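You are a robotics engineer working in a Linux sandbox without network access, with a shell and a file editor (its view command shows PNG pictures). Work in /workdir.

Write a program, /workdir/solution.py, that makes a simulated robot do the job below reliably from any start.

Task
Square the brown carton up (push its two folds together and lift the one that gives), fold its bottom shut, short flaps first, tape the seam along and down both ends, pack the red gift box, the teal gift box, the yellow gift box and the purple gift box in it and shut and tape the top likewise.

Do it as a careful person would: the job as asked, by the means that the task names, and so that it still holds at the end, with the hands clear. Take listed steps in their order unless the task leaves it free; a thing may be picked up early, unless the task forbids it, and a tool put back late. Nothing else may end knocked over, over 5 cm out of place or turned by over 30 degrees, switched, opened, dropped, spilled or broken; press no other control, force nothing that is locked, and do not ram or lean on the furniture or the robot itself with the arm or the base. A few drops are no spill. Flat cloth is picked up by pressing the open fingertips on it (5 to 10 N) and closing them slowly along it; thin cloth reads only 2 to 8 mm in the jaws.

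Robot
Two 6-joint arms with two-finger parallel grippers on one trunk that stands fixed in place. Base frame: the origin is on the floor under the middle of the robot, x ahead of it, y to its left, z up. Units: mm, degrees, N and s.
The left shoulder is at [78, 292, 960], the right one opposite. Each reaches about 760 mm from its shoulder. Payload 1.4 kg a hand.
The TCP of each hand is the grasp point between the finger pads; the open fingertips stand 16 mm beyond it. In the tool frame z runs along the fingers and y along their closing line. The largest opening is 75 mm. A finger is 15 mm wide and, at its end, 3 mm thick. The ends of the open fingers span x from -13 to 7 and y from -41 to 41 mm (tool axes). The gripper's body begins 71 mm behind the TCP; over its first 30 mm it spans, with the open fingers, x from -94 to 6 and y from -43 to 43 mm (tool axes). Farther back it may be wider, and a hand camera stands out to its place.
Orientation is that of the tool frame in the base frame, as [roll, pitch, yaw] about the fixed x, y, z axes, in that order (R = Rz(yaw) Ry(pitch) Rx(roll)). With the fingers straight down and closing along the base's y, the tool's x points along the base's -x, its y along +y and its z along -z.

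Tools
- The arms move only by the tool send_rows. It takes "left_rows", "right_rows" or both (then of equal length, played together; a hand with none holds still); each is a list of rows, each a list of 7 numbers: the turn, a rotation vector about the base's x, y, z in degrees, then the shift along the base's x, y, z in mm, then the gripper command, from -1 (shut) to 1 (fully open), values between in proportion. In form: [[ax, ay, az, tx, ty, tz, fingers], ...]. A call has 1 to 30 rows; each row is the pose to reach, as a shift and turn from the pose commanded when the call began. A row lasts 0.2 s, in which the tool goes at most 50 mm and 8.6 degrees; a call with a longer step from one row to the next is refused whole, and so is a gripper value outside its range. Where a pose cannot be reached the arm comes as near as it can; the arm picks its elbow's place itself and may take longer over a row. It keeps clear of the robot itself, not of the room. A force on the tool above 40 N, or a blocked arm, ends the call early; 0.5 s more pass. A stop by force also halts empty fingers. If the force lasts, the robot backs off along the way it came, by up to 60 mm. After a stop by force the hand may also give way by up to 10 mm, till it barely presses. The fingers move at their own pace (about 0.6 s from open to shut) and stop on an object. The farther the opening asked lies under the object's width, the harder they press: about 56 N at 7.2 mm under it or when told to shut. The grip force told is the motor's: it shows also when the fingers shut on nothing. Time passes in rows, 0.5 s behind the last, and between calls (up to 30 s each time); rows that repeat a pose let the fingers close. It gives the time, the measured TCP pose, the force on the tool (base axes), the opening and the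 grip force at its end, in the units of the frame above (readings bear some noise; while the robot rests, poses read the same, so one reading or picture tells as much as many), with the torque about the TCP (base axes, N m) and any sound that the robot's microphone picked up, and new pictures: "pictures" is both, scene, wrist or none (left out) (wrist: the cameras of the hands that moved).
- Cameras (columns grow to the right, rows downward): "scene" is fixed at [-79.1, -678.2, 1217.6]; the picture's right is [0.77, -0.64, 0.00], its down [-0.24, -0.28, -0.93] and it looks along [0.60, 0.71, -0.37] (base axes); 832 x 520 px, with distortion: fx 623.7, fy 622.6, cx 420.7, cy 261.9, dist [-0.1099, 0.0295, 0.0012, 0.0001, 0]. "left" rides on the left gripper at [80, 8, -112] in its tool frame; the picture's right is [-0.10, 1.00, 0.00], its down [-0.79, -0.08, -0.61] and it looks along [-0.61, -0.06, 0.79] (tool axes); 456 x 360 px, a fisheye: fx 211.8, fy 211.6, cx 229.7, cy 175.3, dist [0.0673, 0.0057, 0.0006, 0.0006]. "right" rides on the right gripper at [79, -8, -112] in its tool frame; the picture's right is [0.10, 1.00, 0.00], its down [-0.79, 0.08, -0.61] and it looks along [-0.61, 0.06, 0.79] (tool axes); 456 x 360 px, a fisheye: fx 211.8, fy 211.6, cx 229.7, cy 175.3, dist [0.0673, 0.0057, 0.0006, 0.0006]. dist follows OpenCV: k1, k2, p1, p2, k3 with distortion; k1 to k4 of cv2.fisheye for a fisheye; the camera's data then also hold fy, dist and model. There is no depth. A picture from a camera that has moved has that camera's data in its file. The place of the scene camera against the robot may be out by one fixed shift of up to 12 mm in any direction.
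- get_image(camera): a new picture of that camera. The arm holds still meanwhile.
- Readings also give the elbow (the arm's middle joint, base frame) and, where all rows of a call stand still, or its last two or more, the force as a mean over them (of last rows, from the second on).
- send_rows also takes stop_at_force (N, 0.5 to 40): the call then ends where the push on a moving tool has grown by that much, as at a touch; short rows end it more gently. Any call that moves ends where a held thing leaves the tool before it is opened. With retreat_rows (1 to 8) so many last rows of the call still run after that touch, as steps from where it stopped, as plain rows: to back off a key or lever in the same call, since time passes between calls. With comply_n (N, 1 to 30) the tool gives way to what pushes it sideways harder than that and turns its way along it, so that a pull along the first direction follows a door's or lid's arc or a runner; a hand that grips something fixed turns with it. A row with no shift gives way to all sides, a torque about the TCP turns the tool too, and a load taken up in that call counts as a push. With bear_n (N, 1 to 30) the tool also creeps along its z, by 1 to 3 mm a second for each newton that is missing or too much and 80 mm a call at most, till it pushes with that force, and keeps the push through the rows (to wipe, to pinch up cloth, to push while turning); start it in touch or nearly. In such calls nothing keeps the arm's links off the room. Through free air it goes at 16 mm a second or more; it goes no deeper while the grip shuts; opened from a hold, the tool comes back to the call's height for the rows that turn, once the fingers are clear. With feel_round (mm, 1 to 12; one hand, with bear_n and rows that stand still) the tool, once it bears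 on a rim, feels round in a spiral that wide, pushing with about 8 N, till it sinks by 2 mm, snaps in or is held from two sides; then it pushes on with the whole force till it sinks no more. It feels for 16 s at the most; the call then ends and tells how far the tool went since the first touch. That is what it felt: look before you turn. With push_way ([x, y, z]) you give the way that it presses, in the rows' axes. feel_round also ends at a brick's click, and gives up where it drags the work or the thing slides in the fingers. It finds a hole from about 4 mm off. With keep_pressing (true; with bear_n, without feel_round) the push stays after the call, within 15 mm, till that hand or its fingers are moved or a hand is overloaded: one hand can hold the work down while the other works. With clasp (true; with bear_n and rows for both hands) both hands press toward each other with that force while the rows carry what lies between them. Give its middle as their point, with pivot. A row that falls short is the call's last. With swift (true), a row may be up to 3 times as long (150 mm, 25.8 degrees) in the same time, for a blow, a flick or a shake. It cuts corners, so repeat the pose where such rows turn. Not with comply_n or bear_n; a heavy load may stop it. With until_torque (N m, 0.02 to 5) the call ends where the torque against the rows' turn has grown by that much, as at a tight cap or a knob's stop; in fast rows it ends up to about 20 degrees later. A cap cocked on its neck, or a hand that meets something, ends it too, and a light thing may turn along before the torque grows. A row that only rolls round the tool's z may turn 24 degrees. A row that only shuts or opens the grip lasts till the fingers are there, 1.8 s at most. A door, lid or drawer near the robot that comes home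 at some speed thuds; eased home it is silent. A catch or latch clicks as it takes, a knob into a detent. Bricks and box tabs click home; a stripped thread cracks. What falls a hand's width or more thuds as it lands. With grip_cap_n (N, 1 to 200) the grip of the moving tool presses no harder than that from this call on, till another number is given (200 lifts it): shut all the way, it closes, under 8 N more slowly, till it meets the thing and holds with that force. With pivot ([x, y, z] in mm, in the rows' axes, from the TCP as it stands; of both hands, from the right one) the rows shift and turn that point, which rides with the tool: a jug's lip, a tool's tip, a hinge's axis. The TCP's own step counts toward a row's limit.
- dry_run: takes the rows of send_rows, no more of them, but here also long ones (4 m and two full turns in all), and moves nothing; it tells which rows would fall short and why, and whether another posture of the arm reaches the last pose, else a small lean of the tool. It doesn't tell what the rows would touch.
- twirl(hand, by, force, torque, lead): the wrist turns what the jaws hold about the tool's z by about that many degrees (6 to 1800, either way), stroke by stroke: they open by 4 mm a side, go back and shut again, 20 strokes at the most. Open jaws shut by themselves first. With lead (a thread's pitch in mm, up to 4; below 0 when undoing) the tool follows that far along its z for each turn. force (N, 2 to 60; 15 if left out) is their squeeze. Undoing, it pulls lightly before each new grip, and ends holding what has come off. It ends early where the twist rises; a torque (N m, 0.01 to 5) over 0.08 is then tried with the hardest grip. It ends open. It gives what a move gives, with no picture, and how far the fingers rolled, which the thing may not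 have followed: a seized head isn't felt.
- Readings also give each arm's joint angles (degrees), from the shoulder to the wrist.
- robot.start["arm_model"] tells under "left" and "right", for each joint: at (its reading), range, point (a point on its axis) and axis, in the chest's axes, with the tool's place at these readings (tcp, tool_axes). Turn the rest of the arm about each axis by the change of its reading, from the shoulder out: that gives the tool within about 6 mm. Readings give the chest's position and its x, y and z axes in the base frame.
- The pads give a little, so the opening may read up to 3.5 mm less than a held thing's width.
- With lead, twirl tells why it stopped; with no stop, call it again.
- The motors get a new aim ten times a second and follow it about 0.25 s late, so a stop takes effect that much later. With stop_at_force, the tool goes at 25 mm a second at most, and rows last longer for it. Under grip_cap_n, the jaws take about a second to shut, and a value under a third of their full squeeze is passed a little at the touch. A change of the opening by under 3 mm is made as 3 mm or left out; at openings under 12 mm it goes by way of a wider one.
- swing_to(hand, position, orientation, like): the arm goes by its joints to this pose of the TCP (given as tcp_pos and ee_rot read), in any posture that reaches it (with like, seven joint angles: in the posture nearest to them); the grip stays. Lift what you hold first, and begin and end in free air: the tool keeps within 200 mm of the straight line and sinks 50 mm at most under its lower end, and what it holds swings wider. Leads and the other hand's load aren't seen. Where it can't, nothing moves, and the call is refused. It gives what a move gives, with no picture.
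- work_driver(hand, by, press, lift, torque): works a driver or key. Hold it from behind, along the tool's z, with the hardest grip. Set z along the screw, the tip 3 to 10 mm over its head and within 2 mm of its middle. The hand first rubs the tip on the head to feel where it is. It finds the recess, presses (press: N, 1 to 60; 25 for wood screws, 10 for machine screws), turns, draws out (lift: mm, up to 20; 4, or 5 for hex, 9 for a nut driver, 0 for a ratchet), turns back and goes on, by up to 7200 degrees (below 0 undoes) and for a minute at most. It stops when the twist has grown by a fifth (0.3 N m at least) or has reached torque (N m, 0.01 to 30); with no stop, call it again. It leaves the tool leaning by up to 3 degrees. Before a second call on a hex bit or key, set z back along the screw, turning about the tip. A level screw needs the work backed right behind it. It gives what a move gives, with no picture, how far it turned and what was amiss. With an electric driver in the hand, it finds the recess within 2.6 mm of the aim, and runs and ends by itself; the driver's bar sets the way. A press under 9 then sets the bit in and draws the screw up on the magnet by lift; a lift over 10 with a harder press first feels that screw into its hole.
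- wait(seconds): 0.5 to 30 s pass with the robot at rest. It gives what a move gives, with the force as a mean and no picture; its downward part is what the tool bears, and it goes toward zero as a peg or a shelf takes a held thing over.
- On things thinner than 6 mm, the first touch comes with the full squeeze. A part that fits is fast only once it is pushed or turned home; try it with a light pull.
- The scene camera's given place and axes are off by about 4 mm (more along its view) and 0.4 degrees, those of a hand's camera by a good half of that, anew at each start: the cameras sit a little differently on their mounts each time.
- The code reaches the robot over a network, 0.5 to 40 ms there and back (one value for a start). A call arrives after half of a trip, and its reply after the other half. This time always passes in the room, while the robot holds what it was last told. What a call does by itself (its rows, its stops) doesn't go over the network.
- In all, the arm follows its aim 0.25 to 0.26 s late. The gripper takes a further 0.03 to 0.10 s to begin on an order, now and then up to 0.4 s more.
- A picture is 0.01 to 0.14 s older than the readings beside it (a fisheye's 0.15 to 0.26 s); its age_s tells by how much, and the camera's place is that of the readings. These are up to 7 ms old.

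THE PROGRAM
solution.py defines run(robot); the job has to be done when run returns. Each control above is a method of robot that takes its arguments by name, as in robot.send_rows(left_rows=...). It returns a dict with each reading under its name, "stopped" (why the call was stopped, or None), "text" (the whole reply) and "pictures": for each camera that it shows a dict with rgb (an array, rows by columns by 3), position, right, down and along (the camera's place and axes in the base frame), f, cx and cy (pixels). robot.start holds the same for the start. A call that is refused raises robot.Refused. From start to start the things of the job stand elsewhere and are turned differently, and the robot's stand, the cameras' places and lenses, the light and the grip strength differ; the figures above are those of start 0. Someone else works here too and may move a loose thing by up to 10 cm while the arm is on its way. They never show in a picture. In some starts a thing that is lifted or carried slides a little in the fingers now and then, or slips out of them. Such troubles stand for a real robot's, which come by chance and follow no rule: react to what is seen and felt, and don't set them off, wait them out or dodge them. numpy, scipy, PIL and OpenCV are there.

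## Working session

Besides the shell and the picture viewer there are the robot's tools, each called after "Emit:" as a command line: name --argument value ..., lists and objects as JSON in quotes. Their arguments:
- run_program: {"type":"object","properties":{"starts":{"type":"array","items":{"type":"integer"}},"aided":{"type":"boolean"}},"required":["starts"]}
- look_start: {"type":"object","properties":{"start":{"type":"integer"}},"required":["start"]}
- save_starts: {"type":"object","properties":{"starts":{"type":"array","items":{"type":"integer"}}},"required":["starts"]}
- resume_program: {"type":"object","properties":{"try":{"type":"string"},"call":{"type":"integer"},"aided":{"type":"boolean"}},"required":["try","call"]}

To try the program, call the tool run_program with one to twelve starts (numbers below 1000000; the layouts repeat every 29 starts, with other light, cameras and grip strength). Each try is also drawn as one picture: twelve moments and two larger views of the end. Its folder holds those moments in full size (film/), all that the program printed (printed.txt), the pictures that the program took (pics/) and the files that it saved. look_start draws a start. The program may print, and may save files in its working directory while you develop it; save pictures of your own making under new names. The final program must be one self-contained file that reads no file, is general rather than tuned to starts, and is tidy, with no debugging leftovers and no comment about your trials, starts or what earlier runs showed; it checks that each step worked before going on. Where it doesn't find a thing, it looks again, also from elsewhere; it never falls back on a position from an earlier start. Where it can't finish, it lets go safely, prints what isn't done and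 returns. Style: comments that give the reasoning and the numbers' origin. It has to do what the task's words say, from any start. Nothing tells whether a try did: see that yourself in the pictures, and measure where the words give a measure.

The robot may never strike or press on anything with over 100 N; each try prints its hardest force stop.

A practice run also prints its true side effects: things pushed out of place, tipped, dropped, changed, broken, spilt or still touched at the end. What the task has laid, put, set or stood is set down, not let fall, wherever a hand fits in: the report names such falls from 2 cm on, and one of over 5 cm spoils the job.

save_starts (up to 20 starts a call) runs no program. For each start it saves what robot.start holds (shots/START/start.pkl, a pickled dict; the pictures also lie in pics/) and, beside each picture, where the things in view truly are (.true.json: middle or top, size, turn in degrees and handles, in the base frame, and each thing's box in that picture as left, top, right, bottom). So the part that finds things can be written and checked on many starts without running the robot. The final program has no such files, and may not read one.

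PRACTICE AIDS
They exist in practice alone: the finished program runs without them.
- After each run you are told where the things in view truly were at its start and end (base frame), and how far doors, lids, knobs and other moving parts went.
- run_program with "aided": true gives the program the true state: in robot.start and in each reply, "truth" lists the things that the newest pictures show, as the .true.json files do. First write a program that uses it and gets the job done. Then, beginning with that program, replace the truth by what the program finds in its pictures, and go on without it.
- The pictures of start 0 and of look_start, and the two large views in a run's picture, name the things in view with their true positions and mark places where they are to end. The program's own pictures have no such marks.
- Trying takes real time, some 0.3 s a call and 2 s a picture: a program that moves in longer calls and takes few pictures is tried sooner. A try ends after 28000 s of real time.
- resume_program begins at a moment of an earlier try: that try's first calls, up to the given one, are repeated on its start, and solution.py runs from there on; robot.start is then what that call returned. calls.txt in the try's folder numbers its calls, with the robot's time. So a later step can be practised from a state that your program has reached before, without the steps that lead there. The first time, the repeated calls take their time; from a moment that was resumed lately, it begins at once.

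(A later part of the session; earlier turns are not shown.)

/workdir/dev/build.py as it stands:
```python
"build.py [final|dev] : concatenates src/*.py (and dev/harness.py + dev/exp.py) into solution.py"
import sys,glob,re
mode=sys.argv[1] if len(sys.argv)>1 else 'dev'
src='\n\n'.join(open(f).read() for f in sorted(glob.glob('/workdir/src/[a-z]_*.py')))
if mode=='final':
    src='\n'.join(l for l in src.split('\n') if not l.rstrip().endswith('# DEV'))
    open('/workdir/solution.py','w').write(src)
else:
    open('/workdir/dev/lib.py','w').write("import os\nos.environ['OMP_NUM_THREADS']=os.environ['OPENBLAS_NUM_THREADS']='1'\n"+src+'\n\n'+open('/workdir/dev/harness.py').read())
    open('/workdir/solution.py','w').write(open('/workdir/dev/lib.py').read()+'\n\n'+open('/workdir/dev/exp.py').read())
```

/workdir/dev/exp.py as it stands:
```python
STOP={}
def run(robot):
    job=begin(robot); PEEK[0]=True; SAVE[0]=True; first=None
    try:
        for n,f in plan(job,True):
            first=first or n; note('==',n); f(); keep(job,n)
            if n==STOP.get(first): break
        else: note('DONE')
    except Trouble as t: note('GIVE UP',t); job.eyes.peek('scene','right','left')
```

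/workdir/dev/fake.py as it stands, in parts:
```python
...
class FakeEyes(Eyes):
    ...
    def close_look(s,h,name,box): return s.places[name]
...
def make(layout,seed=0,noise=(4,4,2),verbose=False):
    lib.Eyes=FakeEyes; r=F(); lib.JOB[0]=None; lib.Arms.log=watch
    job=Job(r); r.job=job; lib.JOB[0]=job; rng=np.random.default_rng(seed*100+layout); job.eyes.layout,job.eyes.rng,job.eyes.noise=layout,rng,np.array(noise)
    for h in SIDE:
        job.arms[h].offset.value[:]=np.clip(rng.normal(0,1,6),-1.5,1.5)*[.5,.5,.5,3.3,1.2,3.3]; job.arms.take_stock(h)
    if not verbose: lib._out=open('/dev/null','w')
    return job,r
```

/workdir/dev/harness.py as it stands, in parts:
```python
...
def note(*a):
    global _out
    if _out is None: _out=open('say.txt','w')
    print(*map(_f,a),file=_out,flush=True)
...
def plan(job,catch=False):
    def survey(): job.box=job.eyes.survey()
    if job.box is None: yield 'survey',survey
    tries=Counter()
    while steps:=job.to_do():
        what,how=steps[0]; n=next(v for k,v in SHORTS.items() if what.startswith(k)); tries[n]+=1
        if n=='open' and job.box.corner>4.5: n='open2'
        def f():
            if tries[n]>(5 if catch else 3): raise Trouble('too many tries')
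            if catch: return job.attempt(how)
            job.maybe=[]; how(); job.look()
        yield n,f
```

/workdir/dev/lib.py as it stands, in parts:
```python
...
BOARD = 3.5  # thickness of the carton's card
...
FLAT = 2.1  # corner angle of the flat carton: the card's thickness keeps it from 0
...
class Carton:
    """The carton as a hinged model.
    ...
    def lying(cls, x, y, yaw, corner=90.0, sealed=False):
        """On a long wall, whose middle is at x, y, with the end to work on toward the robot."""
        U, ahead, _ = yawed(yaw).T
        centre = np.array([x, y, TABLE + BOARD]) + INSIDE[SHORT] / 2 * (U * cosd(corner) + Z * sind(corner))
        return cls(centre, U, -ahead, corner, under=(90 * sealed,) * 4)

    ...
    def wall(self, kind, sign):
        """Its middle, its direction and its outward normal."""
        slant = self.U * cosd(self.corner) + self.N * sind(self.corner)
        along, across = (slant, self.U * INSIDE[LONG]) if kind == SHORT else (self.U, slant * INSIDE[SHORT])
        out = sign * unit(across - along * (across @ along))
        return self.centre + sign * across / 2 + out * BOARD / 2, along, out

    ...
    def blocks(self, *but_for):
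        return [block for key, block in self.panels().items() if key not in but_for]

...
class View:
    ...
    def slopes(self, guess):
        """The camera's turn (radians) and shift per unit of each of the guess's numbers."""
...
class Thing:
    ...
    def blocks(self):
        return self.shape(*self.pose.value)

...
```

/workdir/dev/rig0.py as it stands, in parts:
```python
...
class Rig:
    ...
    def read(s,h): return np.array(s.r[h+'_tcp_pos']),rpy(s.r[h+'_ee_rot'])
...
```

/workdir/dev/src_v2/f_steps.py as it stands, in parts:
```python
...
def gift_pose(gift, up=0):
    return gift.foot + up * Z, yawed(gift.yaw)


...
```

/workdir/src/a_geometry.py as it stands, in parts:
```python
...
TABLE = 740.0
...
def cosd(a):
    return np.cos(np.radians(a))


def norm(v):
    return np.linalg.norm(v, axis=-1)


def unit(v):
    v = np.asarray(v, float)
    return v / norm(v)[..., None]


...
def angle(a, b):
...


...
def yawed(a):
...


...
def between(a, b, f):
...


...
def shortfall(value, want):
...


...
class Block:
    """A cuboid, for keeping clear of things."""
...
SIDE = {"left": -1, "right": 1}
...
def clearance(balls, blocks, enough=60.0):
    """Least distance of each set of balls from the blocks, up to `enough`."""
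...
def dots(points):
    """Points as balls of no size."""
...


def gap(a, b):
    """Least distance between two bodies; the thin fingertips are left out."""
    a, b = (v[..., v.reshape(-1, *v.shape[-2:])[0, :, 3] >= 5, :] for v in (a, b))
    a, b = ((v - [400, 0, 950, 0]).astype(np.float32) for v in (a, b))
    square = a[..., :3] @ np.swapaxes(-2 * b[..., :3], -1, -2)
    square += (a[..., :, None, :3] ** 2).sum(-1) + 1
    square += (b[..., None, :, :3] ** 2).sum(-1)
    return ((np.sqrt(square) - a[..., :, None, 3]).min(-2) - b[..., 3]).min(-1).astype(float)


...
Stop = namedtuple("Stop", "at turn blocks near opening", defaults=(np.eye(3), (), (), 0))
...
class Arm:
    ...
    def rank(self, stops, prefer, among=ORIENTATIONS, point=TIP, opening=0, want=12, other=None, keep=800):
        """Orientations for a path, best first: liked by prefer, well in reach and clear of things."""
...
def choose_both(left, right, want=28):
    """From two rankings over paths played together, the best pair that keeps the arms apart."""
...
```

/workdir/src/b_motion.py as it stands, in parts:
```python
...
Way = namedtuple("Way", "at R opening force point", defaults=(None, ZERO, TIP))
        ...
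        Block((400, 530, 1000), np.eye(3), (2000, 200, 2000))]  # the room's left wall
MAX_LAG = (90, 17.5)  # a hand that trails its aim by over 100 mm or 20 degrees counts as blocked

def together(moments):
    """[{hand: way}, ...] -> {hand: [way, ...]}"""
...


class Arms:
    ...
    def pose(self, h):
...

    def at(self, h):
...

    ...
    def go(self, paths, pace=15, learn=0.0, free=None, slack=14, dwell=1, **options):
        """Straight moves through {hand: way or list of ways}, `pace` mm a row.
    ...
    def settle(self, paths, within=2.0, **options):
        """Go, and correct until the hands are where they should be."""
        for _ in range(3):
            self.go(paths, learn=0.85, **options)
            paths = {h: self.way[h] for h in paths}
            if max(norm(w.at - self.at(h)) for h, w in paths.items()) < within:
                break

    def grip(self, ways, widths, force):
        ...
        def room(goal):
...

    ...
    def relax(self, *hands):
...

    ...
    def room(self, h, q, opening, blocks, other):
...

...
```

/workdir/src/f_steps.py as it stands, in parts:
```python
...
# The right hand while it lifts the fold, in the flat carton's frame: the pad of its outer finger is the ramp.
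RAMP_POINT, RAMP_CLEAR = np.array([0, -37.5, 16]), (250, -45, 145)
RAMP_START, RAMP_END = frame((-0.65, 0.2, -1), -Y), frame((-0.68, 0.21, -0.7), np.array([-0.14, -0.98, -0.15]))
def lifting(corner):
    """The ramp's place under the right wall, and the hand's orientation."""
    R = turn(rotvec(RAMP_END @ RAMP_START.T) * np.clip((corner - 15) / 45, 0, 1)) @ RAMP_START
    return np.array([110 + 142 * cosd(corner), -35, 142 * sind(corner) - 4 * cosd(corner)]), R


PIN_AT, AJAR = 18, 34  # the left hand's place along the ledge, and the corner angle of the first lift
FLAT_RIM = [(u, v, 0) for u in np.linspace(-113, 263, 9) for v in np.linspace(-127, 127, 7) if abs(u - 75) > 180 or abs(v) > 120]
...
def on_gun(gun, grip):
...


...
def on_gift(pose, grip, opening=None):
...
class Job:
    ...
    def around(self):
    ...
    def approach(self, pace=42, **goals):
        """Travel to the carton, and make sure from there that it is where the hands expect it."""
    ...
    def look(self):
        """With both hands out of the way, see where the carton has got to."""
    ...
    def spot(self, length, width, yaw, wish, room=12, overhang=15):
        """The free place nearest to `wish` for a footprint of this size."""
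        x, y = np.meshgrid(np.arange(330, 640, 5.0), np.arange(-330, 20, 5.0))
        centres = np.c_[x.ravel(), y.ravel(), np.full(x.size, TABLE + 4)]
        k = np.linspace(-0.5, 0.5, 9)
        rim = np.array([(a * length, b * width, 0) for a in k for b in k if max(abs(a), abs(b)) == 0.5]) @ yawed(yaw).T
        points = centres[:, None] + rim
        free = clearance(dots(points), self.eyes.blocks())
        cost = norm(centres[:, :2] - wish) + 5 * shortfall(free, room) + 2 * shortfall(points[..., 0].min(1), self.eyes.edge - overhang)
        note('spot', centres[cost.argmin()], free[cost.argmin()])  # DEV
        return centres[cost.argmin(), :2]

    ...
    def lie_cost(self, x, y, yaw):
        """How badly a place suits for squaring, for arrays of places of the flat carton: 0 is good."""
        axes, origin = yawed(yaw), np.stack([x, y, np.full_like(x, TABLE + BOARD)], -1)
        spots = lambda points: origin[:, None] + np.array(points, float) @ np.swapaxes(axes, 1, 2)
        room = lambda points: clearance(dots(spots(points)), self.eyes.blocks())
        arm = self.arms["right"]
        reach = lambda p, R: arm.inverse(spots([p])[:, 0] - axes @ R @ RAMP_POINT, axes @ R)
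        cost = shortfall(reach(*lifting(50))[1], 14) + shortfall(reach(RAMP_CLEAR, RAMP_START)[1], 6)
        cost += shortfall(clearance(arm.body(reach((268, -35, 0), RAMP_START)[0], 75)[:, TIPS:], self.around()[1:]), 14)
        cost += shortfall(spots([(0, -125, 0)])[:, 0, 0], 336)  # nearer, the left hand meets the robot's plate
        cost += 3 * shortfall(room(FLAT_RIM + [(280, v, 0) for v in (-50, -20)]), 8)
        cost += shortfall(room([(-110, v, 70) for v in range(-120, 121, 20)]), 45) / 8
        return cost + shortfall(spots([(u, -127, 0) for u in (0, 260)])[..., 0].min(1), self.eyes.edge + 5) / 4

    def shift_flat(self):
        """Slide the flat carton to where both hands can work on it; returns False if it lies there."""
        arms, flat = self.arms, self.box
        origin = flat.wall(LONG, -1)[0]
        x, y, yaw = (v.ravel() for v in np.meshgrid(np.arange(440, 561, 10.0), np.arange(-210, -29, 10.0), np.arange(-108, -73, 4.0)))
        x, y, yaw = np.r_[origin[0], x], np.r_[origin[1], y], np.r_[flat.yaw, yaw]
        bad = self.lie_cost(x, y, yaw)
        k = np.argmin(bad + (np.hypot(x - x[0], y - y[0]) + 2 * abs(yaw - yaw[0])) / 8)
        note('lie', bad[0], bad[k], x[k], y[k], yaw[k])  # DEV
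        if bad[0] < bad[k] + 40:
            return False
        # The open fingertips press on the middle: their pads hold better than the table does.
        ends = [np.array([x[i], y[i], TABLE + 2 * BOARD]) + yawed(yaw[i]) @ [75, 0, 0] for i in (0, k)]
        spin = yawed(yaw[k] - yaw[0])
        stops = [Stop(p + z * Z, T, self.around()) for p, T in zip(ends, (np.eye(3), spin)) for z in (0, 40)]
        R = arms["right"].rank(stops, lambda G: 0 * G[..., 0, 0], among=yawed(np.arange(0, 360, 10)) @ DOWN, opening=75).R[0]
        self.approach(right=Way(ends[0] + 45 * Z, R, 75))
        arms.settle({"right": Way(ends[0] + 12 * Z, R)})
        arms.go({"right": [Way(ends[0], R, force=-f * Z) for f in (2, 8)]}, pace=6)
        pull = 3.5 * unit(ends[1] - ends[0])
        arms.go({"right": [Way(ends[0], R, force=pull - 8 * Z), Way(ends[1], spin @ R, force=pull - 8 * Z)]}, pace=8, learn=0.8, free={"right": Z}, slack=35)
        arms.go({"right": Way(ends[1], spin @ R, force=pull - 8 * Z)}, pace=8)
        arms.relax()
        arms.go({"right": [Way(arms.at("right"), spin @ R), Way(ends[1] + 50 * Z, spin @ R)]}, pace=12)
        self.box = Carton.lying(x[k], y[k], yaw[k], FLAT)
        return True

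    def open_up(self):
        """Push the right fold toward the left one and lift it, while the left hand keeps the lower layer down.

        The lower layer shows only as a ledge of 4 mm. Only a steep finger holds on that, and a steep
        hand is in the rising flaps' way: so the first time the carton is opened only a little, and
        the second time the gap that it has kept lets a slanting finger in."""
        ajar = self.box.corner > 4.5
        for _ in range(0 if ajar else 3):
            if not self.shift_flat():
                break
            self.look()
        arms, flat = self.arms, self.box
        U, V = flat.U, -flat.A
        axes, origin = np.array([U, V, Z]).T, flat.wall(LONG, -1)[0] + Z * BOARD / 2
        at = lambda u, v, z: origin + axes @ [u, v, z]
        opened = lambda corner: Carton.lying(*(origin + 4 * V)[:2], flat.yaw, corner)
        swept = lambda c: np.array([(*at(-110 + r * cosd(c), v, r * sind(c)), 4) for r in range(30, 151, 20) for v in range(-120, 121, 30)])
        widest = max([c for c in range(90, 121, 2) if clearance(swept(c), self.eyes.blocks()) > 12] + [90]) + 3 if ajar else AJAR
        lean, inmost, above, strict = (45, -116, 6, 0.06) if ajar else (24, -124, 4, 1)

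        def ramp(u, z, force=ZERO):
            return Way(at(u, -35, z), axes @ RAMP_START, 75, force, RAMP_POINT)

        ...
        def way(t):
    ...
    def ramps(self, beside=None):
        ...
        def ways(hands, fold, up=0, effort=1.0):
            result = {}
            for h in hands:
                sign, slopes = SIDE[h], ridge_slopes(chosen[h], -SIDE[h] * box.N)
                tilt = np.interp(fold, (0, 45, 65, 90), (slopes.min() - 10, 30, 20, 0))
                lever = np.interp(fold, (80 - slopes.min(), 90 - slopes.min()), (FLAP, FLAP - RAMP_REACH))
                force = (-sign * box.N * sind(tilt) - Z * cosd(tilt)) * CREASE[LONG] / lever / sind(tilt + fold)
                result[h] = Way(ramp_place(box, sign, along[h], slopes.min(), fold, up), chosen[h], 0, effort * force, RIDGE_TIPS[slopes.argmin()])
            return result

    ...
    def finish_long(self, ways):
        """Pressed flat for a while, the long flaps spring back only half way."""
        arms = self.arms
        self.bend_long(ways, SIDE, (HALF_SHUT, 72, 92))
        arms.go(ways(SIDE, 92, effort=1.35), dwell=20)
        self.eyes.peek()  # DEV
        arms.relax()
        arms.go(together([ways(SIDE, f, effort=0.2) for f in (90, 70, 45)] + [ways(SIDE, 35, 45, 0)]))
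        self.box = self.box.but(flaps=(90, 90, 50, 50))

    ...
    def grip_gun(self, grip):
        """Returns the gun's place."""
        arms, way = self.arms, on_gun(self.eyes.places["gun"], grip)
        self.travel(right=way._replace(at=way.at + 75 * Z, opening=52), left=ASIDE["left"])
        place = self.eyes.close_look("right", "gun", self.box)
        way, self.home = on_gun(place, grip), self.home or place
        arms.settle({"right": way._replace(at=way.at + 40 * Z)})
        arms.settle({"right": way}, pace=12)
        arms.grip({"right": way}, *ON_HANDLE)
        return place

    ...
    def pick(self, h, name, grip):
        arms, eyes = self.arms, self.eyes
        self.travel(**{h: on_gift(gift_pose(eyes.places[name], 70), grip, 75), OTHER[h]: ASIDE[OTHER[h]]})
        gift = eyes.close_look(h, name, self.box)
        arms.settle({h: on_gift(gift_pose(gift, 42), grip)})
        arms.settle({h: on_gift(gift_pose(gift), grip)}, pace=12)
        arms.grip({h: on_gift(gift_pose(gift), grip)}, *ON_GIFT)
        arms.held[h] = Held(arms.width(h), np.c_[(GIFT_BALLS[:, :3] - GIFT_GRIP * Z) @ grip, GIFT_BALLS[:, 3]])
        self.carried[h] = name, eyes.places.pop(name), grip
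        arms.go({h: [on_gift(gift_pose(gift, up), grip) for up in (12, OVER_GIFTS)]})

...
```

```bash
cd /workdir; cp -r src dev/src_v3; python3 - <<'E'
import re
p='src/f_steps.py'; s=open(p).read()
def rep(a,b,n=1):
    global s
    assert s.count(a)>=1,a
    if n==1: assert s.count(a)==1,(a,s.count(a))
    s=s.replace(a,b)
rep("RAMP_POINT, RAMP_CLEAR = np.array([0, -37.5, 16]), (250, -45, 145)","RAMP_AT = -60  # along the fold: at the wall's near end, away from the gun's roll\nRAMP_POINT, RAMP_CLEAR = np.array([0, -37.5, 16]), (250, RAMP_AT - 10, 145)")
rep("[110 + 142 * cosd(corner), -35,","[110 + 142 * cosd(corner), RAMP_AT,")
rep("reach((268, -35, 0), RAMP_START)","reach((268, RAMP_AT, 0), RAMP_START)")
rep("return Way(at(u, -35, z), axes @ RAMP_START","return Way(at(u, RAMP_AT, z), axes @ RAMP_START")
rep("""        cost += 3 * shortfall(room(FLAT_RIM + [(280, v, 0) for v in (-50, -20)]), 8)
""","""        cost += 3 * shortfall(floor_room(spots(FLAT_RIM + [(280, RAMP_AT + v, 0) for v in (-15, 15)]), self.eyes.blocks()), 8)
""")
rep("""        room = lambda points: clearance(dots(spots(points)), self.eyes.blocks())
        arm = self""","""        arm = self""")
rep("shortfall(room([(-110, v, 70) for v in range(-120, 121, 20)]), 45) / 8","shortfall(clearance(dots(spots([(-110, v, 70) for v in range(-120, 121, 20)])), self.eyes.blocks()), 45) / 8")
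rep("free = clearance(dots(points), self.eyes.blocks())","free = floor_room(points, self.eyes.blocks())")
a=s.index("    def shift_flat(self):"); b=s.index("    def open_up(self):")
s=s[:a]+'''    def shift_flat(self):
        """Slide the flat carton to where both hands can work on it; returns False if it lies well enough."""
        arms, flat = self.arms, self.box
        grid = np.meshgrid(np.arange(440, 561, 10.0), np.arange(-210, -29, 5.0), np.arange(-108, -73, 4.0))
        places = np.vstack([flat.pose()[:3], np.stack(grid, -1).reshape(-1, 3)])
        bad = self.lie_cost(*places.T)
        k = np.argmin(bad + norm((places - places[0]) * [1, 1, 2]) / 8)
        note('lie', bad[0], bad[k], places[k])  # DEV
        if bad[0] < bad[k] + (40 if flat.corner < STUCK_SHUT else 400) or flat.corner > 20:  # pressing on it shuts it again
            return False

        # Two fingertips press on it, far enough apart to turn it: their pads hold better than the table does.
        def tip(h, f):
            first, last = (np.array([x, y, TABLE + 3 * BOARD]) + yawed(yaw) @ [75, 0, 0] for x, y, yaw in places[[0, k]])
            return between(first, last, f) + yawed(between(*places[[0, k], 2], f)) @ [SIDE[h] * 145, -70, 0]

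        chosen, _ = choose_both(**{h: arms[h].rank([Stop(tip(h, f) + z * Z, blocks=self.around()) for f in (0, 0.5, 1) for z in (0, 40)],
                                                   lambda G: angle(G[..., 2], -Z) ** 2 / 10) for h in SIDE})

        def ways(f, up=0, press=0, drag=0.0):
            return {h: Way(tip(h, f) + up * Z, chosen[h], 0, press * (drag * unit(tip(h, f + 0.01) - tip(h, f)) - Z)) for h in SIDE}

        self.approach(**ways(0, 45))
        self.maybe = [Carton.lying(*places[k], FLAT)]
        arms.settle(ways(0, 14))
        arms.go(together([ways(0, press=2), ways(0, press=6)]), pace=6)
        arms.go(together([ways(f, press=6, drag=SLIDING) for f in np.linspace(0, 1, 7)]), pace=8, learn=0.8, free=dict.fromkeys(SIDE, Z), slack=35)
        arms.go(ways(1, press=6, drag=SLIDING), pace=8)
        arms.relax()
        arms.go(together([{h: w._replace(at=arms.at(h)) for h, w in ways(1).items()}, ways(1, 50)]), pace=12)
        self.box = self.maybe[0]
        return True

'''+s[b:]
rep("""        ajar = self.box.corner > 4.5
        for _ in range(0 if ajar else 3):
            if not self.shift_flat():
                break
            self.look()
        arms, flat = self.arms, self.box
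""","""        for _ in range(3):
            if not self.shift_flat():
                break
            self.look()
        arms, flat, ajar = self.arms, self.box, self.box.corner > STUCK_SHUT
""")
rep("PIN_AT, AJAR = 18, 34","STUCK_SHUT = 4.5  # at a smaller corner angle, no finger fits between the layers\nSLIDING = 0.35  # friction of the carton on the table\nPIN_AT, AJAR = 18, 34")
rep("(slopes.min() - 10, 30, 20, 0)","(slopes.min() - 6, 30, 20, 0)")
rep("effort=1.35), dwell=20","effort=1.2), dwell=20")
rep("""        place = self.eyes.close_look("right", "gun", self.box)
        way, self.home = on_gun(place, grip), self.home or place
        arms.settle({"right": way._replace(at=way.at + 40 * Z)})
""","""        way = on_gun(self.eyes.close_look("right", "gun", self.box), grip)
        arms.settle({"right": way._replace(at=way.at + 45 * Z)})
        place = self.eyes.close_look("right", "gun", self.box)
        way, self.home = on_gun(place, grip), self.home or place
""")
rep("""        gift = eyes.close_look(h, name, self.box)
        arms.settle({h: on_gift(gift_pose(gift, 42), grip)})
""","""        arms.settle({h: on_gift(gift_pose(eyes.close_look(h, name, self.box), 42), grip)})
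        gift = eyes.close_look(h, name, self.box)
""")
open(p,'w').write(s)
p='src/a_geometry.py'; s=open(p).read()
rep('''def gap(a, b):''','''def floor_room(points, blocks):
    """Least distance of each set of points on the table from the blocks, of which even a thin board counts as a wall."""
    return clearance(dots(points), [Block(b.centre, b.axes, 2 * b.half + 200 * (b.axes[2, 2] > 0.99) * Z) for b in blocks])


def gap(a, b):''')
open(p,'w').write(s)
p='src/b_motion.py'; s=open(p).read()
rep("MAX_LAG = (90, 17.5)","MAX_LAG = (84, 16.5)")
open(p,'w').write(s)
p='dev/harness.py'; s=open(p).read()
rep("""tries[n]+=1
        if n=='open' and job.box.corner>4.5: n='open2'
""","""
        if n=='open' and job.box.corner>4.5: n='open2'
        tries[n]+=1
""")
open(p,'w').write(s)
E
python3 dev/build.py; cat > dev/some2.py <<'E'
"some2.py laststep layouts: offline plan up to a step"
from fake import *
def one(i):
    job,r=make(i,int(os.environ.get('SEED',0))); out=[]
    for name,f in plan(job):
        if name==sys.argv[1]: break
        r.low={}
        try: f()
        except Trouble as t: out.append(f'**{name}: {t}'); break
        bad={k:v for k,v in r.low.items() if v<{'m':2,'c':-99,'o':0,'b':0,'g':10}[k[0]]}
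        if bad: out.append(name+':'+','.join(f'{k}{v}' for k,v in bad.items()))
    return f'{i} '+' '.join(out)
if __name__=='__main__':
    from multiprocessing import Pool
    with Pool(2) as p: print(' | '.join(p.map(one,eval('['+sys.argv[2]+']') if len(sys.argv)>2 else range(29),1)))
E
cd dev; time python3 some2.py square
```

```text
0  | 1  | 2  | 3  | 4  | 5  | 6  | 7  | 8  | 9  | 10  | 11 survey:mr1 open:mr1 open2:mr1 stand:mr1 | 12  | 13  | 14  | 15  | 16  | 17  | 18  | 19  | 20  | 21 open2:mr0 | 22  | 23  | 24  | 25  | 26  | 27  | 28 
real	1m52.406s
user	3m12.490s
sys	0m22.321s
```

```bash
cd /workdir; sed -i "s/^STOP=.*/STOP={'survey':'stand'}/" dev/exp.py; python3 dev/build.py
```

```text
(no output)
```

Emit:
run_program --starts '[79,85,99,88,89,77]' --aided true

```text
start 79: the program ran to its end; ended at 252 s after 126 calls; force stops 0; side effects: none; picture: runs/081_start79/film.png
truly, at the start (base frame, mm): brown carton middle [460.0, -105.0, 742.0], turned -11.0 degrees; red gift box middle [493.0, 99.0, 786.0], turned 73.0 degrees; brown carton inside top [451.0, -148.0, 818.0], turned -11.0 degrees; teal gift box middle [527.0, 193.0, 786.0], turned 66.0 degrees; yellow gift box middle [399.0, 133.0, 786.0], turned 68.0 degrees; purple gift box middle [433.0, 227.0, 786.0], turned 75.0 degrees; brown carton left wall middle [425.0, -98.0, 748.0], turned to 2.0 degrees (shut 90.0, open 0.0); gift board middle [463.0, 163.0, 744.0], turned 70.0 degrees; brown carton left bottom flap middle [409.0, -181.0, 748.0], turned to 0.0 degrees (shut 90.0, open 0.0); brown carton left top flap middle [442.0, -14.0, 748.0], turned to 0.0 degrees (shut 90.0, open 0.0); brown carton front bottom flap middle [443.0, -192.0, 742.0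], turned to 0.0 degrees (shut 90.0, open 0.0); brown carton front top flap middle [477.0, -17.0, 742.0], turned to 0.0 degrees (shut 90.0, open 0.0); brown carton back wall middle [607.0, -133.0, 751.0], turned to 178.0 degrees (shut 90.0, open 0.0); brown carton back bottom flap middle [590.0, -221.0, 751.0], turned to 0.0 degrees (shut 90.0, open 0.0); brown carton back top flap middle [624.0, -46.0, 751.0], turned to 0.0 degrees (shut 90.0, open 0.0)
truly, at the end (base frame, mm): brown carton middle [365.0, -172.0, 866.0], turned -52.0 degrees; red gift box middle [501.0, 109.0, 786.0], turned 75.0 degrees; teal gift box middle [531.0, 204.0, 786.0], turned 68.0 degrees; yellow gift box middle [407.0, 138.0, 786.0], turned 71.0 degrees; purple gift box middle [437.0, 233.0, 786.0], turned 78.0 degrees; brown carton left bottom flap middle [370.0, -60.0, 951.0], turned to 0.4 degrees (shut 90.0, open 0.0); brown carton front bottom flap middle [365.0, -172.0, 955.0], turned to -0.0 degrees (shut 90.0, open 0.0); brown carton left wall middle [370.0, -60.0, 866.0], turned to 69.2 degrees (shut 90.0, open 0.0); brown carton left top flap middle [370.0, -60.0, 782.0], turned to 0.0 degrees (shut 90.0, open 0.0); brown carton front top flap middle [365.0, -172.0, 778.0], turned to 0.4 degrees (shut 90.0, open 0.0); brown carton back bottom flap middle [511.0, -125.0, 955.0], turned to 0.4 degrees (shut 90.0, open 0.0); brown carton right bottom flap middle [506.0, -238.0, 951.0], turned to -1.5 degrees (shut 90.0, open 0.0); brown carton back wall middle [511.0, -125.0, 866.0], turned to 110.8 degrees (shut 90.0, open 0.0); brown carton right wall middle [506.0, -237.0, 866.0], turned to 69.2 degrees (shut 90.0, open 0.0); gift board middle [469.0, 171.0, 744.0], turned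 73.0 degrees; brown carton back top flap middle [511.0, -125.0, 778.0], turned to 0.6 degrees (shut 90.0, open 0.0)
truly, parts that move: brown carton left wall turns from 90 (shut) to 0 (open) degrees: 2 at the start, 2 to 121.6 on the way, 69.2 at the end; brown carton left bottom flap turns from 90 (shut) to 0 (open) degrees: 0 at the start, 0 to 0.4 on the way, 0.4 at the end; brown carton left top flap turns from 90 (shut) to 0 (open) degrees: 0 at the start, 0 to 0 on the way, 0 at the end; brown carton front bottom flap turns from 90 (shut) to 0 (open) degrees: 0 at the start, -0.4 to 0.1 on the way, -0 at the end; brown carton front top flap turns from 90 (shut) to 0 (open) degrees: 0 at the start, 0 to 4 on the way, 0.4 at the end; brown carton back wall turns from 90 (shut) to 0 (open) degrees: 178 at the start, 58.4 to 178 on the way, 110.8 at the end; brown carton back bottom flap turns from 90 (shut) to 0 (open) degrees: 0 at the start, -16.7 to 12.1 on the way, 0.4 at the end; brown carton back top flap turns from 90 (shut) to 0 (open) degrees: 0 at the start, 0 to 4.3 on the way, 0.6 at the end

start 85: the program ran to its end; ended at 301 s after 154 calls; force stops 0; side effects: none; picture: runs/081_start85/film.png
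truly, at the start (base frame, mm): brown carton middle [457.0, -163.0, 742.0], turned -61.0 degrees; red gift box middle [568.0, 169.0, 786.0], turned 172.0 degrees; brown carton inside top [418.0, -185.0, 818.0], turned -61.0 degrees; teal gift box middle [470.0, 188.0, 786.0], turned 165.0 degrees; yellow gift box middle [548.0, 71.0, 786.0], turned 167.0 degrees; purple gift box middle [450.0, 90.0, 786.0], turned 174.0 degrees; brown carton left bottom flap middle [365.0, -174.0, 748.0], turned to 0.0 degrees (shut 90.0, open 0.0); brown carton front bottom flap middle [379.0, -207.0, 742.0], turned to 0.0 degrees (shut 90.0, open 0.0); brown carton left wall middle [439.0, -132.0, 748.0], turned to 2.0 degrees (shut 90.0, open 0.0); gift board middle [509.0, 129.0, 744.0], turned 169.0 degrees; brown carton left top flap middle [513.0, -91.0, 748.0], turned to 0.0 degrees (shut 90.0, open 0.0); brown carton back bottom flap middle [453.0, -337.0, 751.0], turned to 0.0 degrees (shut 90.0, open 0.0); brown carton front top flap middle [534.0, -119.0, 742.0], turned to 0.0 degrees (shut 90.0, open 0.0); brown carton back wall middle [530.0, -294.0, 751.0], turned to 178.0 degrees (shut 90.0, open 0.0); brown carton right bottom flap middle [474.0, -366.0, 744.0], turned to -0.0 degrees (shut 90.0, open 0.0); brown carton right wall middle [548.0, -324.0, 744.0], turned to 2.0 degrees (shut 90.0, open 0.0)
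truly, at the end (base frame, mm): brown carton middle [318.0, -73.0, 742.0], turned -95.0 degrees; red gift box middle [568.0, 169.0, 786.0], turned 172.0 degrees; teal gift box middle [470.0, 188.0, 786.0], turned 165.0 degrees; yellow gift box middle [548.0, 71.0, 786.0], turned 167.0 degrees; purple gift box middle [450.0, 90.0, 786.0], turned 174.0 degrees; brown carton back bottom flap middle [224.0, -137.0, 877.0], turned to -0.6 degrees (shut 90.0, open 0.0); brown carton back wall middle [312.0, -145.0, 877.0], turned to 118.8 degrees (shut 90.0, open 0.0); brown carton back top flap middle [401.0, -152.0, 877.0], turned to 0.1 degrees (shut 90.0, open 0.0); brown carton right bottom flap middle [221.0, -214.0, 808.0], turned to -1.4 degrees (shut 90.0, open 0.0); brown carton left bottom flap middle [240.0, 9.0, 810.0], turned to 0.3 degrees (shut 90.0, open 0.0); brown carton right wall middle [306.0, -220.0, 809.0], turned to 61.2 degrees (shut 90.0, open 0.0); brown carton left wall middle [325.0, 2.0, 810.0], turned to 61.2 degrees (shut 90.0, open 0.0); brown carton right top flap middle [390.0, -228.0, 808.0], turned to -0.0 degrees (shut 90.0, open 0.0); brown carton front bottom flap middle [230.0, -65.0, 741.0], turned to -0.7 degrees (shut 90.0, open 0.0); brown carton left top flap middle [409.0, -5.0, 810.0], turned to 0.0 degrees (shut 90.0, open 0.0); gift board middle [509.0, 129.0, 744.0], turned 169.0 degrees
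truly, parts that move: brown carton left bottom flap turns from 90 (shut) to 0 (open) degrees: 0 at the start, 0 to 0.4 on the way, 0.3 at the end; brown carton front bottom flap turns from 90 (shut) to 0 (open) degrees: 0 at the start, -1 to 0.1 on the way, -0.7 at the end; brown carton left wall turns from 90 (shut) to 0 (open) degrees: 2 at the start, 2 to 123.3 on the way, 61.2 at the end; brown carton left top flap turns from 90 (shut) to 0 (open) degrees: 0 at the start, 0 to 0 on the way, 0 at the end; brown carton back bottom flap turns from 90 (shut) to 0 (open) degrees: 0 at the start, -0.8 to 0.4 on the way, -0.6 at the end; brown carton front top flap turns from 90 (shut) to 0 (open) degrees: 0 at the start, 0 to 0.5 on the way, 0.5 at the end; brown carton back wall turns from 90 (shut) to 0 (open) degrees: 178 at the start, 56.7 to 178 on the way, 118.8 at the end; brown carton right bottom flap turns from 90 (shut) to 0 (open) degrees: -0 at the start, -5.3 to 1.4 on the way, -1.4 at the end
Trouble: no way to turn the carton up

start 99: the program ran to its end; ended at 363 s after 191 calls; force stops 0; side effects: none; picture: runs/081_start99/film.png
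truly, at the start (base frame, mm): brown carton middle [403.0, -191.0, 742.0], turned -79.0 degrees; red gift box middle [380.0, 2.0, 786.0], turned 3.0 degrees; brown carton inside top [359.0, -200.0, 818.0], turned -79.0 degrees; teal gift box middle [480.0, 2.0, 786.0], turned -4.0 degrees; yellow gift box middle [380.0, 102.0, 786.0], turned -2.0 degrees; purple gift box middle [480.0, 102.0, 786.0], turned 5.0 degrees; brown carton left bottom flap middle [313.0, -173.0, 748.0], turned to 0.0 degrees (shut 90.0, open 0.0); brown carton front bottom flap middle [316.0, -208.0, 742.0], turned to 0.0 degrees (shut 90.0, open 0.0); brown carton left wall middle [396.0, -157.0, 748.0], turned to 2.0 degrees (shut 90.0, open 0.0); gift board middle [430.0, 52.0, 744.0], turned 0.0 degrees; brown carton left top flap middle [480.0, -140.0, 748.0], turned to 0.0 degrees (shut 90.0, open 0.0); brown carton back bottom flap middle [345.0, -355.0, 751.0], turned to 0.0 degrees (shut 90.0, open 0.0); brown carton front top flap middle [490.0, -174.0, 742.0], turned to 0.0 degrees (shut 90.0, open 0.0); brown carton back wall middle [432.0, -338.0, 751.0], turned to 178.0 degrees (shut 90.0, open 0.0); brown carton right bottom flap middle [356.0, -389.0, 744.0], turned to -0.0 degrees (shut 90.0, open 0.0); brown carton right wall middle [439.0, -373.0, 744.0], turned to 2.0 degrees (shut 90.0, open 0.0)
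truly, at the end (base frame, mm): brown carton middle [372.0, -225.0, 866.0], turned -54.0 degrees; red gift box middle [380.0, 2.0, 786.0], turned 3.0 degrees; brown carton inside top [434.0, -180.0, 911.0], turned -54.0 degrees; teal gift box middle [480.0, 2.0, 786.0], turned -4.0 degrees; yellow gift box middle [380.0, 102.0, 786.0], turned -2.0 degrees; purple gift box middle [480.0, 102.0, 786.0], turned 5.0 degrees; brown carton left bottom flap middle [384.0, -135.0, 951.0], turned to -0.1 degrees (shut 90.0, open 0.0); brown carton front bottom flap middle [372.0, -225.0, 955.0], turned to -0.0 degrees (shut 90.0, open 0.0); brown carton left wall middle [384.0, -135.0, 866.0], turned to 52.4 degrees (shut 90.0, open 0.0); brown carton left top flap middle [384.0, -135.0, 782.0], turned to -0.4 degrees (shut 90.0, open 0.0); brown carton front top flap middle [372.0, -225.0, 778.0], turned to 1.5 degrees (shut 90.0, open 0.0); brown carton back bottom flap middle [524.0, -227.0, 955.0], turned to 0.7 degrees (shut 90.0, open 0.0); brown carton back wall middle [525.0, -227.0, 866.0], turned to 127.6 degrees (shut 90.0, open 0.0); brown carton right bottom flap middle [512.0, -318.0, 951.0], turned to -0.7 degrees (shut 90.0, open 0.0); gift board middle [430.0, 52.0, 744.0], turned 0.0 degrees; brown carton right wall middle [513.0, -317.0, 866.0], turned to 52.4 degrees (shut 90.0, open 0.0)
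truly, parts that move: brown carton left bottom flap turns from 90 (shut) to 0 (open) degrees: 0 at the start, -0.1 to 0.4 on the way, -0.1 at the end; brown carton front bottom flap turns from 90 (shut) to 0 (open) degrees: 0 at the start, -1.1 to 0.1 on the way, -0 at the end; brown carton left wall turns from 90 (shut) to 0 (open) degrees: 2 at the start, 2 to 105.5 on the way, 52.4 at the end; brown carton left top flap turns from 90 (shut) to 0 (open) degrees: 0 at the start, -0.4 to 0 on the way, -0.4 at the end; brown carton back bottom flap turns from 90 (shut) to 0 (open) degrees: 0 at the start, -17.1 to 12.5 on the way, 0.7 at the end; brown carton front top flap turns from 90 (shut) to 0 (open) degrees: 0 at the start, 0 to 3.4 on the way, 1.5 at the end; brown carton back wall turns from 90 (shut) to 0 (open) degrees: 178 at the start, 74.5 to 178 on the way, 127.6 at the end; brown carton right bottom flap turns from 90 (shut) to 0 (open) degrees: -0 at the start, -5.3 to 1.5 on the way, -0.7 at the end

start 88: the program ran to its end; ended at 231 s after 120 calls; force stops 0; side effects: none; picture: runs/081_start88/film.png
truly, at the start (base frame, mm): red gift box middle [492.0, 91.0, 786.0], turned 94.0 degrees; brown carton inside top [473.0, -152.0, 818.0], turned -78.0 degrees; teal gift box middle [490.0, 191.0, 786.0], turned 87.0 degrees; yellow gift box middle [392.0, 89.0, 786.0], turned 89.0 degrees; purple gift box middle [390.0, 188.0, 786.0], turned 96.0 degrees; gift board middle [441.0, 140.0, 744.0], turned 91.0 degrees; brown carton left bottom flap middle [426.0, -126.0, 748.0], turned to 0.0 degrees (shut 90.0, open 0.0); brown carton front bottom flap middle [429.0, -161.0, 742.0], turned to 0.0 degrees (shut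 90.0, open 0.0); brown carton left wall middle [509.0, -108.0, 748.0], turned to 2.0 degrees (shut 90.0, open 0.0); brown carton back bottom flap middle [461.0, -308.0, 751.0], turned to 0.0 degrees (shut 90.0, open 0.0); brown carton left top flap middle [592.0, -90.0, 748.0], turned to 0.0 degrees (shut 90.0, open 0.0); brown carton right bottom flap middle [473.0, -341.0, 744.0], turned to -0.0 degrees (shut 90.0, open 0.0); brown carton back wall middle [548.0, -289.0, 751.0], turned to 178.0 degrees (shut 90.0, open 0.0)
truly, at the end (base frame, mm): brown carton middle [365.0, -176.0, 866.0], turned -53.0 degrees; red gift box middle [492.0, 91.0, 786.0], turned 94.0 degrees; teal gift box middle [490.0, 191.0, 786.0], turned 87.0 degrees; yellow gift box middle [392.0, 89.0, 786.0], turned 89.0 degrees; purple gift box middle [390.0, 188.0, 786.0], turned 96.0 degrees; brown carton front bottom flap middle [365.0, -177.0, 955.0], turned to -0.0 degrees (shut 90.0, open 0.0); brown carton left bottom flap middle [371.0, -63.0, 951.0], turned to 0.4 degrees (shut 90.0, open 0.0); brown carton left wall middle [371.0, -63.0, 866.0], turned to 70.5 degrees (shut 90.0, open 0.0); brown carton left top flap middle [371.0, -63.0, 782.0], turned to 0.0 degrees (shut 90.0, open 0.0); brown carton front top flap middle [365.0, -176.0, 778.0], turned to 0.9 degrees (shut 90.0, open 0.0); brown carton back bottom flap middle [510.0, -129.0, 955.0], turned to 0.6 degrees (shut 90.0, open 0.0); brown carton right bottom flap middle [505.0, -243.0, 951.0], turned to -1.1 degrees (shut 90.0, open 0.0); brown carton back wall middle [511.0, -128.0, 866.0], turned to 109.5 degrees (shut 90.0, open 0.0); brown carton right wall middle [505.0, -242.0, 866.0], turned to 70.5 degrees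 (shut 90.0, open 0.0); gift board middle [441.0, 140.0, 744.0], turned 91.0 degrees; brown carton back top flap middle [510.0, -129.0, 778.0], turned to 1.2 degrees (shut 90.0, open 0.0)
truly, parts that move: brown carton left bottom flap turns from 90 (shut) to 0 (open) degrees: 0 at the start, 0 to 0.4 on the way, 0.4 at the end; brown carton front bottom flap turns from 90 (shut) to 0 (open) degrees: 0 at the start, -0.9 to 0.1 on the way, -0 at the end; brown carton left wall turns from 90 (shut) to 0 (open) degrees: 2 at the start, 2 to 123.3 on the way, 70.5 at the end; brown carton back bottom flap turns from 90 (shut) to 0 (open) degrees: 0 at the start, -13.6 to 10.9 on the way, 0.6 at the end; brown carton left top flap turns from 90 (shut) to 0 (open) degrees: 0 at the start, 0 to 0 on the way, 0 at the end; brown carton right bottom flap turns from 90 (shut) to 0 (open) degrees: -0 at the start, -1.1 to 1.1 on the way, -1.1 at the end; brown carton back wall turns from 90 (shut) to 0 (open) degrees: 178 at the start, 56.7 to 178 on the way, 109.5 at the end; brown carton right wall turns from 90 (shut) to 0 (open) degrees: 2 at the start, 2 to 123.3 on the way, 70.5 at the end

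start 89: the program ran to its end; ended at 245 s after 124 calls; force stops 0; side effects: none; picture: runs/081_start89/film.png
truly, at the start (base frame, mm): red gift box middle [536.0, 93.0, 786.0], turned 101.0 degrees; brown carton inside top [454.0, -157.0, 818.0], turned -74.0 degrees; teal gift box middle [521.0, 192.0, 786.0], turned 94.0 degrees; yellow gift box middle [437.0, 78.0, 786.0], turned 96.0 degrees; purple gift box middle [422.0, 177.0, 786.0], turned 103.0 degrees; brown carton left bottom flap middle [406.0, -135.0, 748.0], turned to 0.0 degrees (shut 90.0, open 0.0); gift board middle [479.0, 135.0, 744.0], turned 98.0 degrees; brown carton front bottom flap middle [412.0, -169.0, 742.0], turned to 0.0 degrees (shut 90.0, open 0.0); brown carton left wall middle [487.0, -111.0, 748.0], turned to 2.0 degrees (shut 90.0, open 0.0); brown carton back bottom flap middle [454.0, -313.0, 751.0], turned to 0.0 degrees (shut 90.0, open 0.0); brown carton left top flap middle [569.0, -87.0, 748.0], turned to 0.0 degrees (shut 90.0, open 0.0); brown carton right bottom flap middle [467.0, -346.0, 744.0], turned to -0.0 degrees (shut 90.0, open 0.0); brown carton back wall middle [539.0, -289.0, 751.0], turned to 178.0 degrees (shut 90.0, open 0.0); brown carton right wall middle [549.0, -323.0, 744.0], turned to 2.0 degrees (shut 90.0, open 0.0)
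truly, at the end (base frame, mm): brown carton middle [363.0, -180.0, 866.0], turned -53.0 degrees; red gift box middle [536.0, 93.0, 786.0], turned 101.0 degrees; teal gift box middle [521.0, 192.0, 786.0], turned 94.0 degrees; yellow gift box middle [437.0, 78.0, 786.0], turned 96.0 degrees; purple gift box middle [422.0, 177.0, 786.0], turned 103.0 degrees; brown carton left bottom flap middle [368.0, -66.0, 951.0], turned to 0.4 degrees (shut 90.0, open 0.0); brown carton front bottom flap middle [363.0, -180.0, 955.0], turned to -0.0 degrees (shut 90.0, open 0.0); brown carton left wall middle [368.0, -66.0, 866.0], turned to 71.3 degrees (shut 90.0, open 0.0); brown carton left top flap middle [368.0, -66.0, 782.0], turned to 0.0 degrees (shut 90.0, open 0.0); brown carton back bottom flap middle [507.0, -130.0, 955.0], turned to 0.3 degrees (shut 90.0, open 0.0); brown carton front top flap middle [363.0, -180.0, 778.0], turned to 0.5 degrees (shut 90.0, open 0.0); brown carton right bottom flap middle [503.0, -245.0, 951.0], turned to -1.0 degrees (shut 90.0, open 0.0); brown carton back wall middle [508.0, -130.0, 866.0], turned to 108.7 degrees (shut 90.0, open 0.0); brown carton right wall middle [503.0, -244.0, 866.0], turned to 71.3 degrees (shut 90.0, open 0.0); brown carton back top flap middle [507.0, -130.0, 778.0], turned to 1.1 degrees (shut 90.0, open 0.0); gift board middle [479.0, 135.0, 744.0], turned 98.0 degrees
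truly, parts that move: brown carton left bottom flap turns from 90 (shut) to 0 (open) degrees: 0 at the start, 0 to 0.4 on the way, 0.4 at the end; brown carton front bottom flap turns from 90 (shut) to 0 (open) degrees: 0 at the start, -0.7 to 0 on the way, -0 at the end; brown carton left wall turns from 90 (shut) to 0 (open) degrees: 2 at the start, 2 to 123.9 on the way, 71.3 at the end; brown carton back bottom flap turns from 90 (shut) to 0 (open) degrees: 0 at the start, -11.7 to 11.3 on the way, 0.3 at the end; brown carton left top flap turns from 90 (shut) to 0 (open) degrees: 0 at the start, 0 to 0 on the way, 0 at the end; brown carton right bottom flap turns from 90 (shut) to 0 (open) degrees: -0 at the start, -1 to 1 on the way, -1 at the end; brown carton back wall turns from 90 (shut) to 0 (open) degrees: 178 at the start, 56.1 to 178 on the way, 108.7 at the end; brown carton right wall turns from 90 (shut) to 0 (open) degrees: 2 at the start, 2 to 123.9 on the way, 71.3 at the end

start 77: the program ran to its end; ended at 261 s after 136 calls; force stops 0; side effects: none; picture: runs/081_start77/film.png
truly, at the start (base frame, mm): brown carton middle [444.0, -88.0, 742.0], turned -79.0 degrees; red gift box middle [548.0, 157.0, 786.0], turned 105.0 degrees; brown carton inside top [400.0, -96.0, 818.0], turned -79.0 degrees; teal gift box middle [527.0, 255.0, 786.0], turned 98.0 degrees; yellow gift box middle [451.0, 136.0, 786.0], turned 100.0 degrees; purple gift box middle [430.0, 234.0, 786.0], turned 107.0 degrees; brown carton left bottom flap middle [354.0, -69.0, 748.0], turned to 0.0 degrees (shut 90.0, open 0.0); brown carton front bottom flap middle [357.0, -105.0, 742.0], turned to 0.0 degrees (shut 90.0, open 0.0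); gift board middle [489.0, 195.0, 744.0], turned 102.0 degrees; brown carton left wall middle [438.0, -53.0, 748.0], turned to 2.0 degrees (shut 90.0, open 0.0); brown carton back bottom flap middle [385.0, -252.0, 751.0], turned to 0.0 degrees (shut 90.0, open 0.0); brown carton right bottom flap middle [396.0, -286.0, 744.0], turned to -0.0 degrees (shut 90.0, open 0.0); brown carton back wall middle [473.0, -235.0, 751.0], turned to 178.0 degrees (shut 90.0, open 0.0); brown carton left top flap middle [521.0, -37.0, 748.0], turned to 0.0 degrees (shut 90.0, open 0.0); brown carton front top flap middle [531.0, -71.0, 742.0], turned to 0.0 degrees (shut 90.0, open 0.0); brown carton right wall middle [479.0, -270.0, 744.0], turned to 2.0 degrees (shut 90.0, open 0.0)
truly, at the end (base frame, mm): brown carton middle [369.0, -173.0, 866.0], turned -53.0 degrees; red gift box middle [548.0, 157.0, 786.0], turned 105.0 degrees; teal gift box middle [527.0, 255.0, 786.0], turned 98.0 degrees; yellow gift box middle [451.0, 136.0, 786.0], turned 100.0 degrees; purple gift box middle [430.0, 234.0, 786.0], turned 107.0 degrees; brown carton front bottom flap middle [369.0, -173.0, 955.0], turned to 0.1 degrees (shut 90.0, open 0.0); brown carton left bottom flap middle [378.0, -69.0, 951.0], turned to 0.3 degrees (shut 90.0, open 0.0); brown carton left wall middle [378.0, -69.0, 866.0], turned to 62.8 degrees (shut 90.0, open 0.0); brown carton left top flap middle [378.0, -69.0, 782.0], turned to -0.3 degrees (shut 90.0, open 0.0); brown carton front top flap middle [370.0, -173.0, 778.0], turned to 0.7 degrees (shut 90.0, open 0.0); brown carton back bottom flap middle [520.0, -145.0, 955.0], turned to 0.6 degrees (shut 90.0, open 0.0); brown carton right bottom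 flap middle [511.0, -249.0, 951.0], turned to -1.2 degrees (shut 90.0, open 0.0); brown carton back wall middle [520.0, -144.0, 866.0], turned to 117.2 degrees (shut 90.0, open 0.0); brown carton right wall middle [511.0, -248.0, 866.0], turned to 62.8 degrees (shut 90.0, open 0.0); gift board middle [489.0, 195.0, 744.0], turned 102.0 degrees; brown carton right top flap middle [511.0, -247.0, 782.0], turned to 1.0 degrees (shut 90.0, open 0.0)
truly, parts that move: brown carton left bottom flap turns from 90 (shut) to 0 (open) degrees: 0 at the start, 0 to 0.4 on the way, 0.3 at the end; brown carton front bottom flap turns from 90 (shut) to 0 (open) degrees: 0 at the start, -1.3 to 0.1 on the way, 0.1 at the end; brown carton left wall turns from 90 (shut) to 0 (open) degrees: 2 at the start, 2 to 116.8 on the way, 62.8 at the end; brown carton back bottom flap turns from 90 (shut) to 0 (open) degrees: 0 at the start, -15.7 to 11.6 on the way, 0.6 at the end; brown carton right bottom flap turns from 90 (shut) to 0 (open) degrees: -0 at the start, -2.8 to 1.4 on the way, -1.2 at the end; brown carton back wall turns from 90 (shut) to 0 (open) degrees: 178 at the start, 63.2 to 178 on the way, 117.2 at the end; brown carton left top flap turns from 90 (shut) to 0 (open) degrees: 0 at the start, -0.3 to 0 on the way, -0.3 at the end; brown carton front top flap turns from 90 (shut) to 0 (open) degrees: 0 at the start, 0 to 3 on the way, 0.7 at the end
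```

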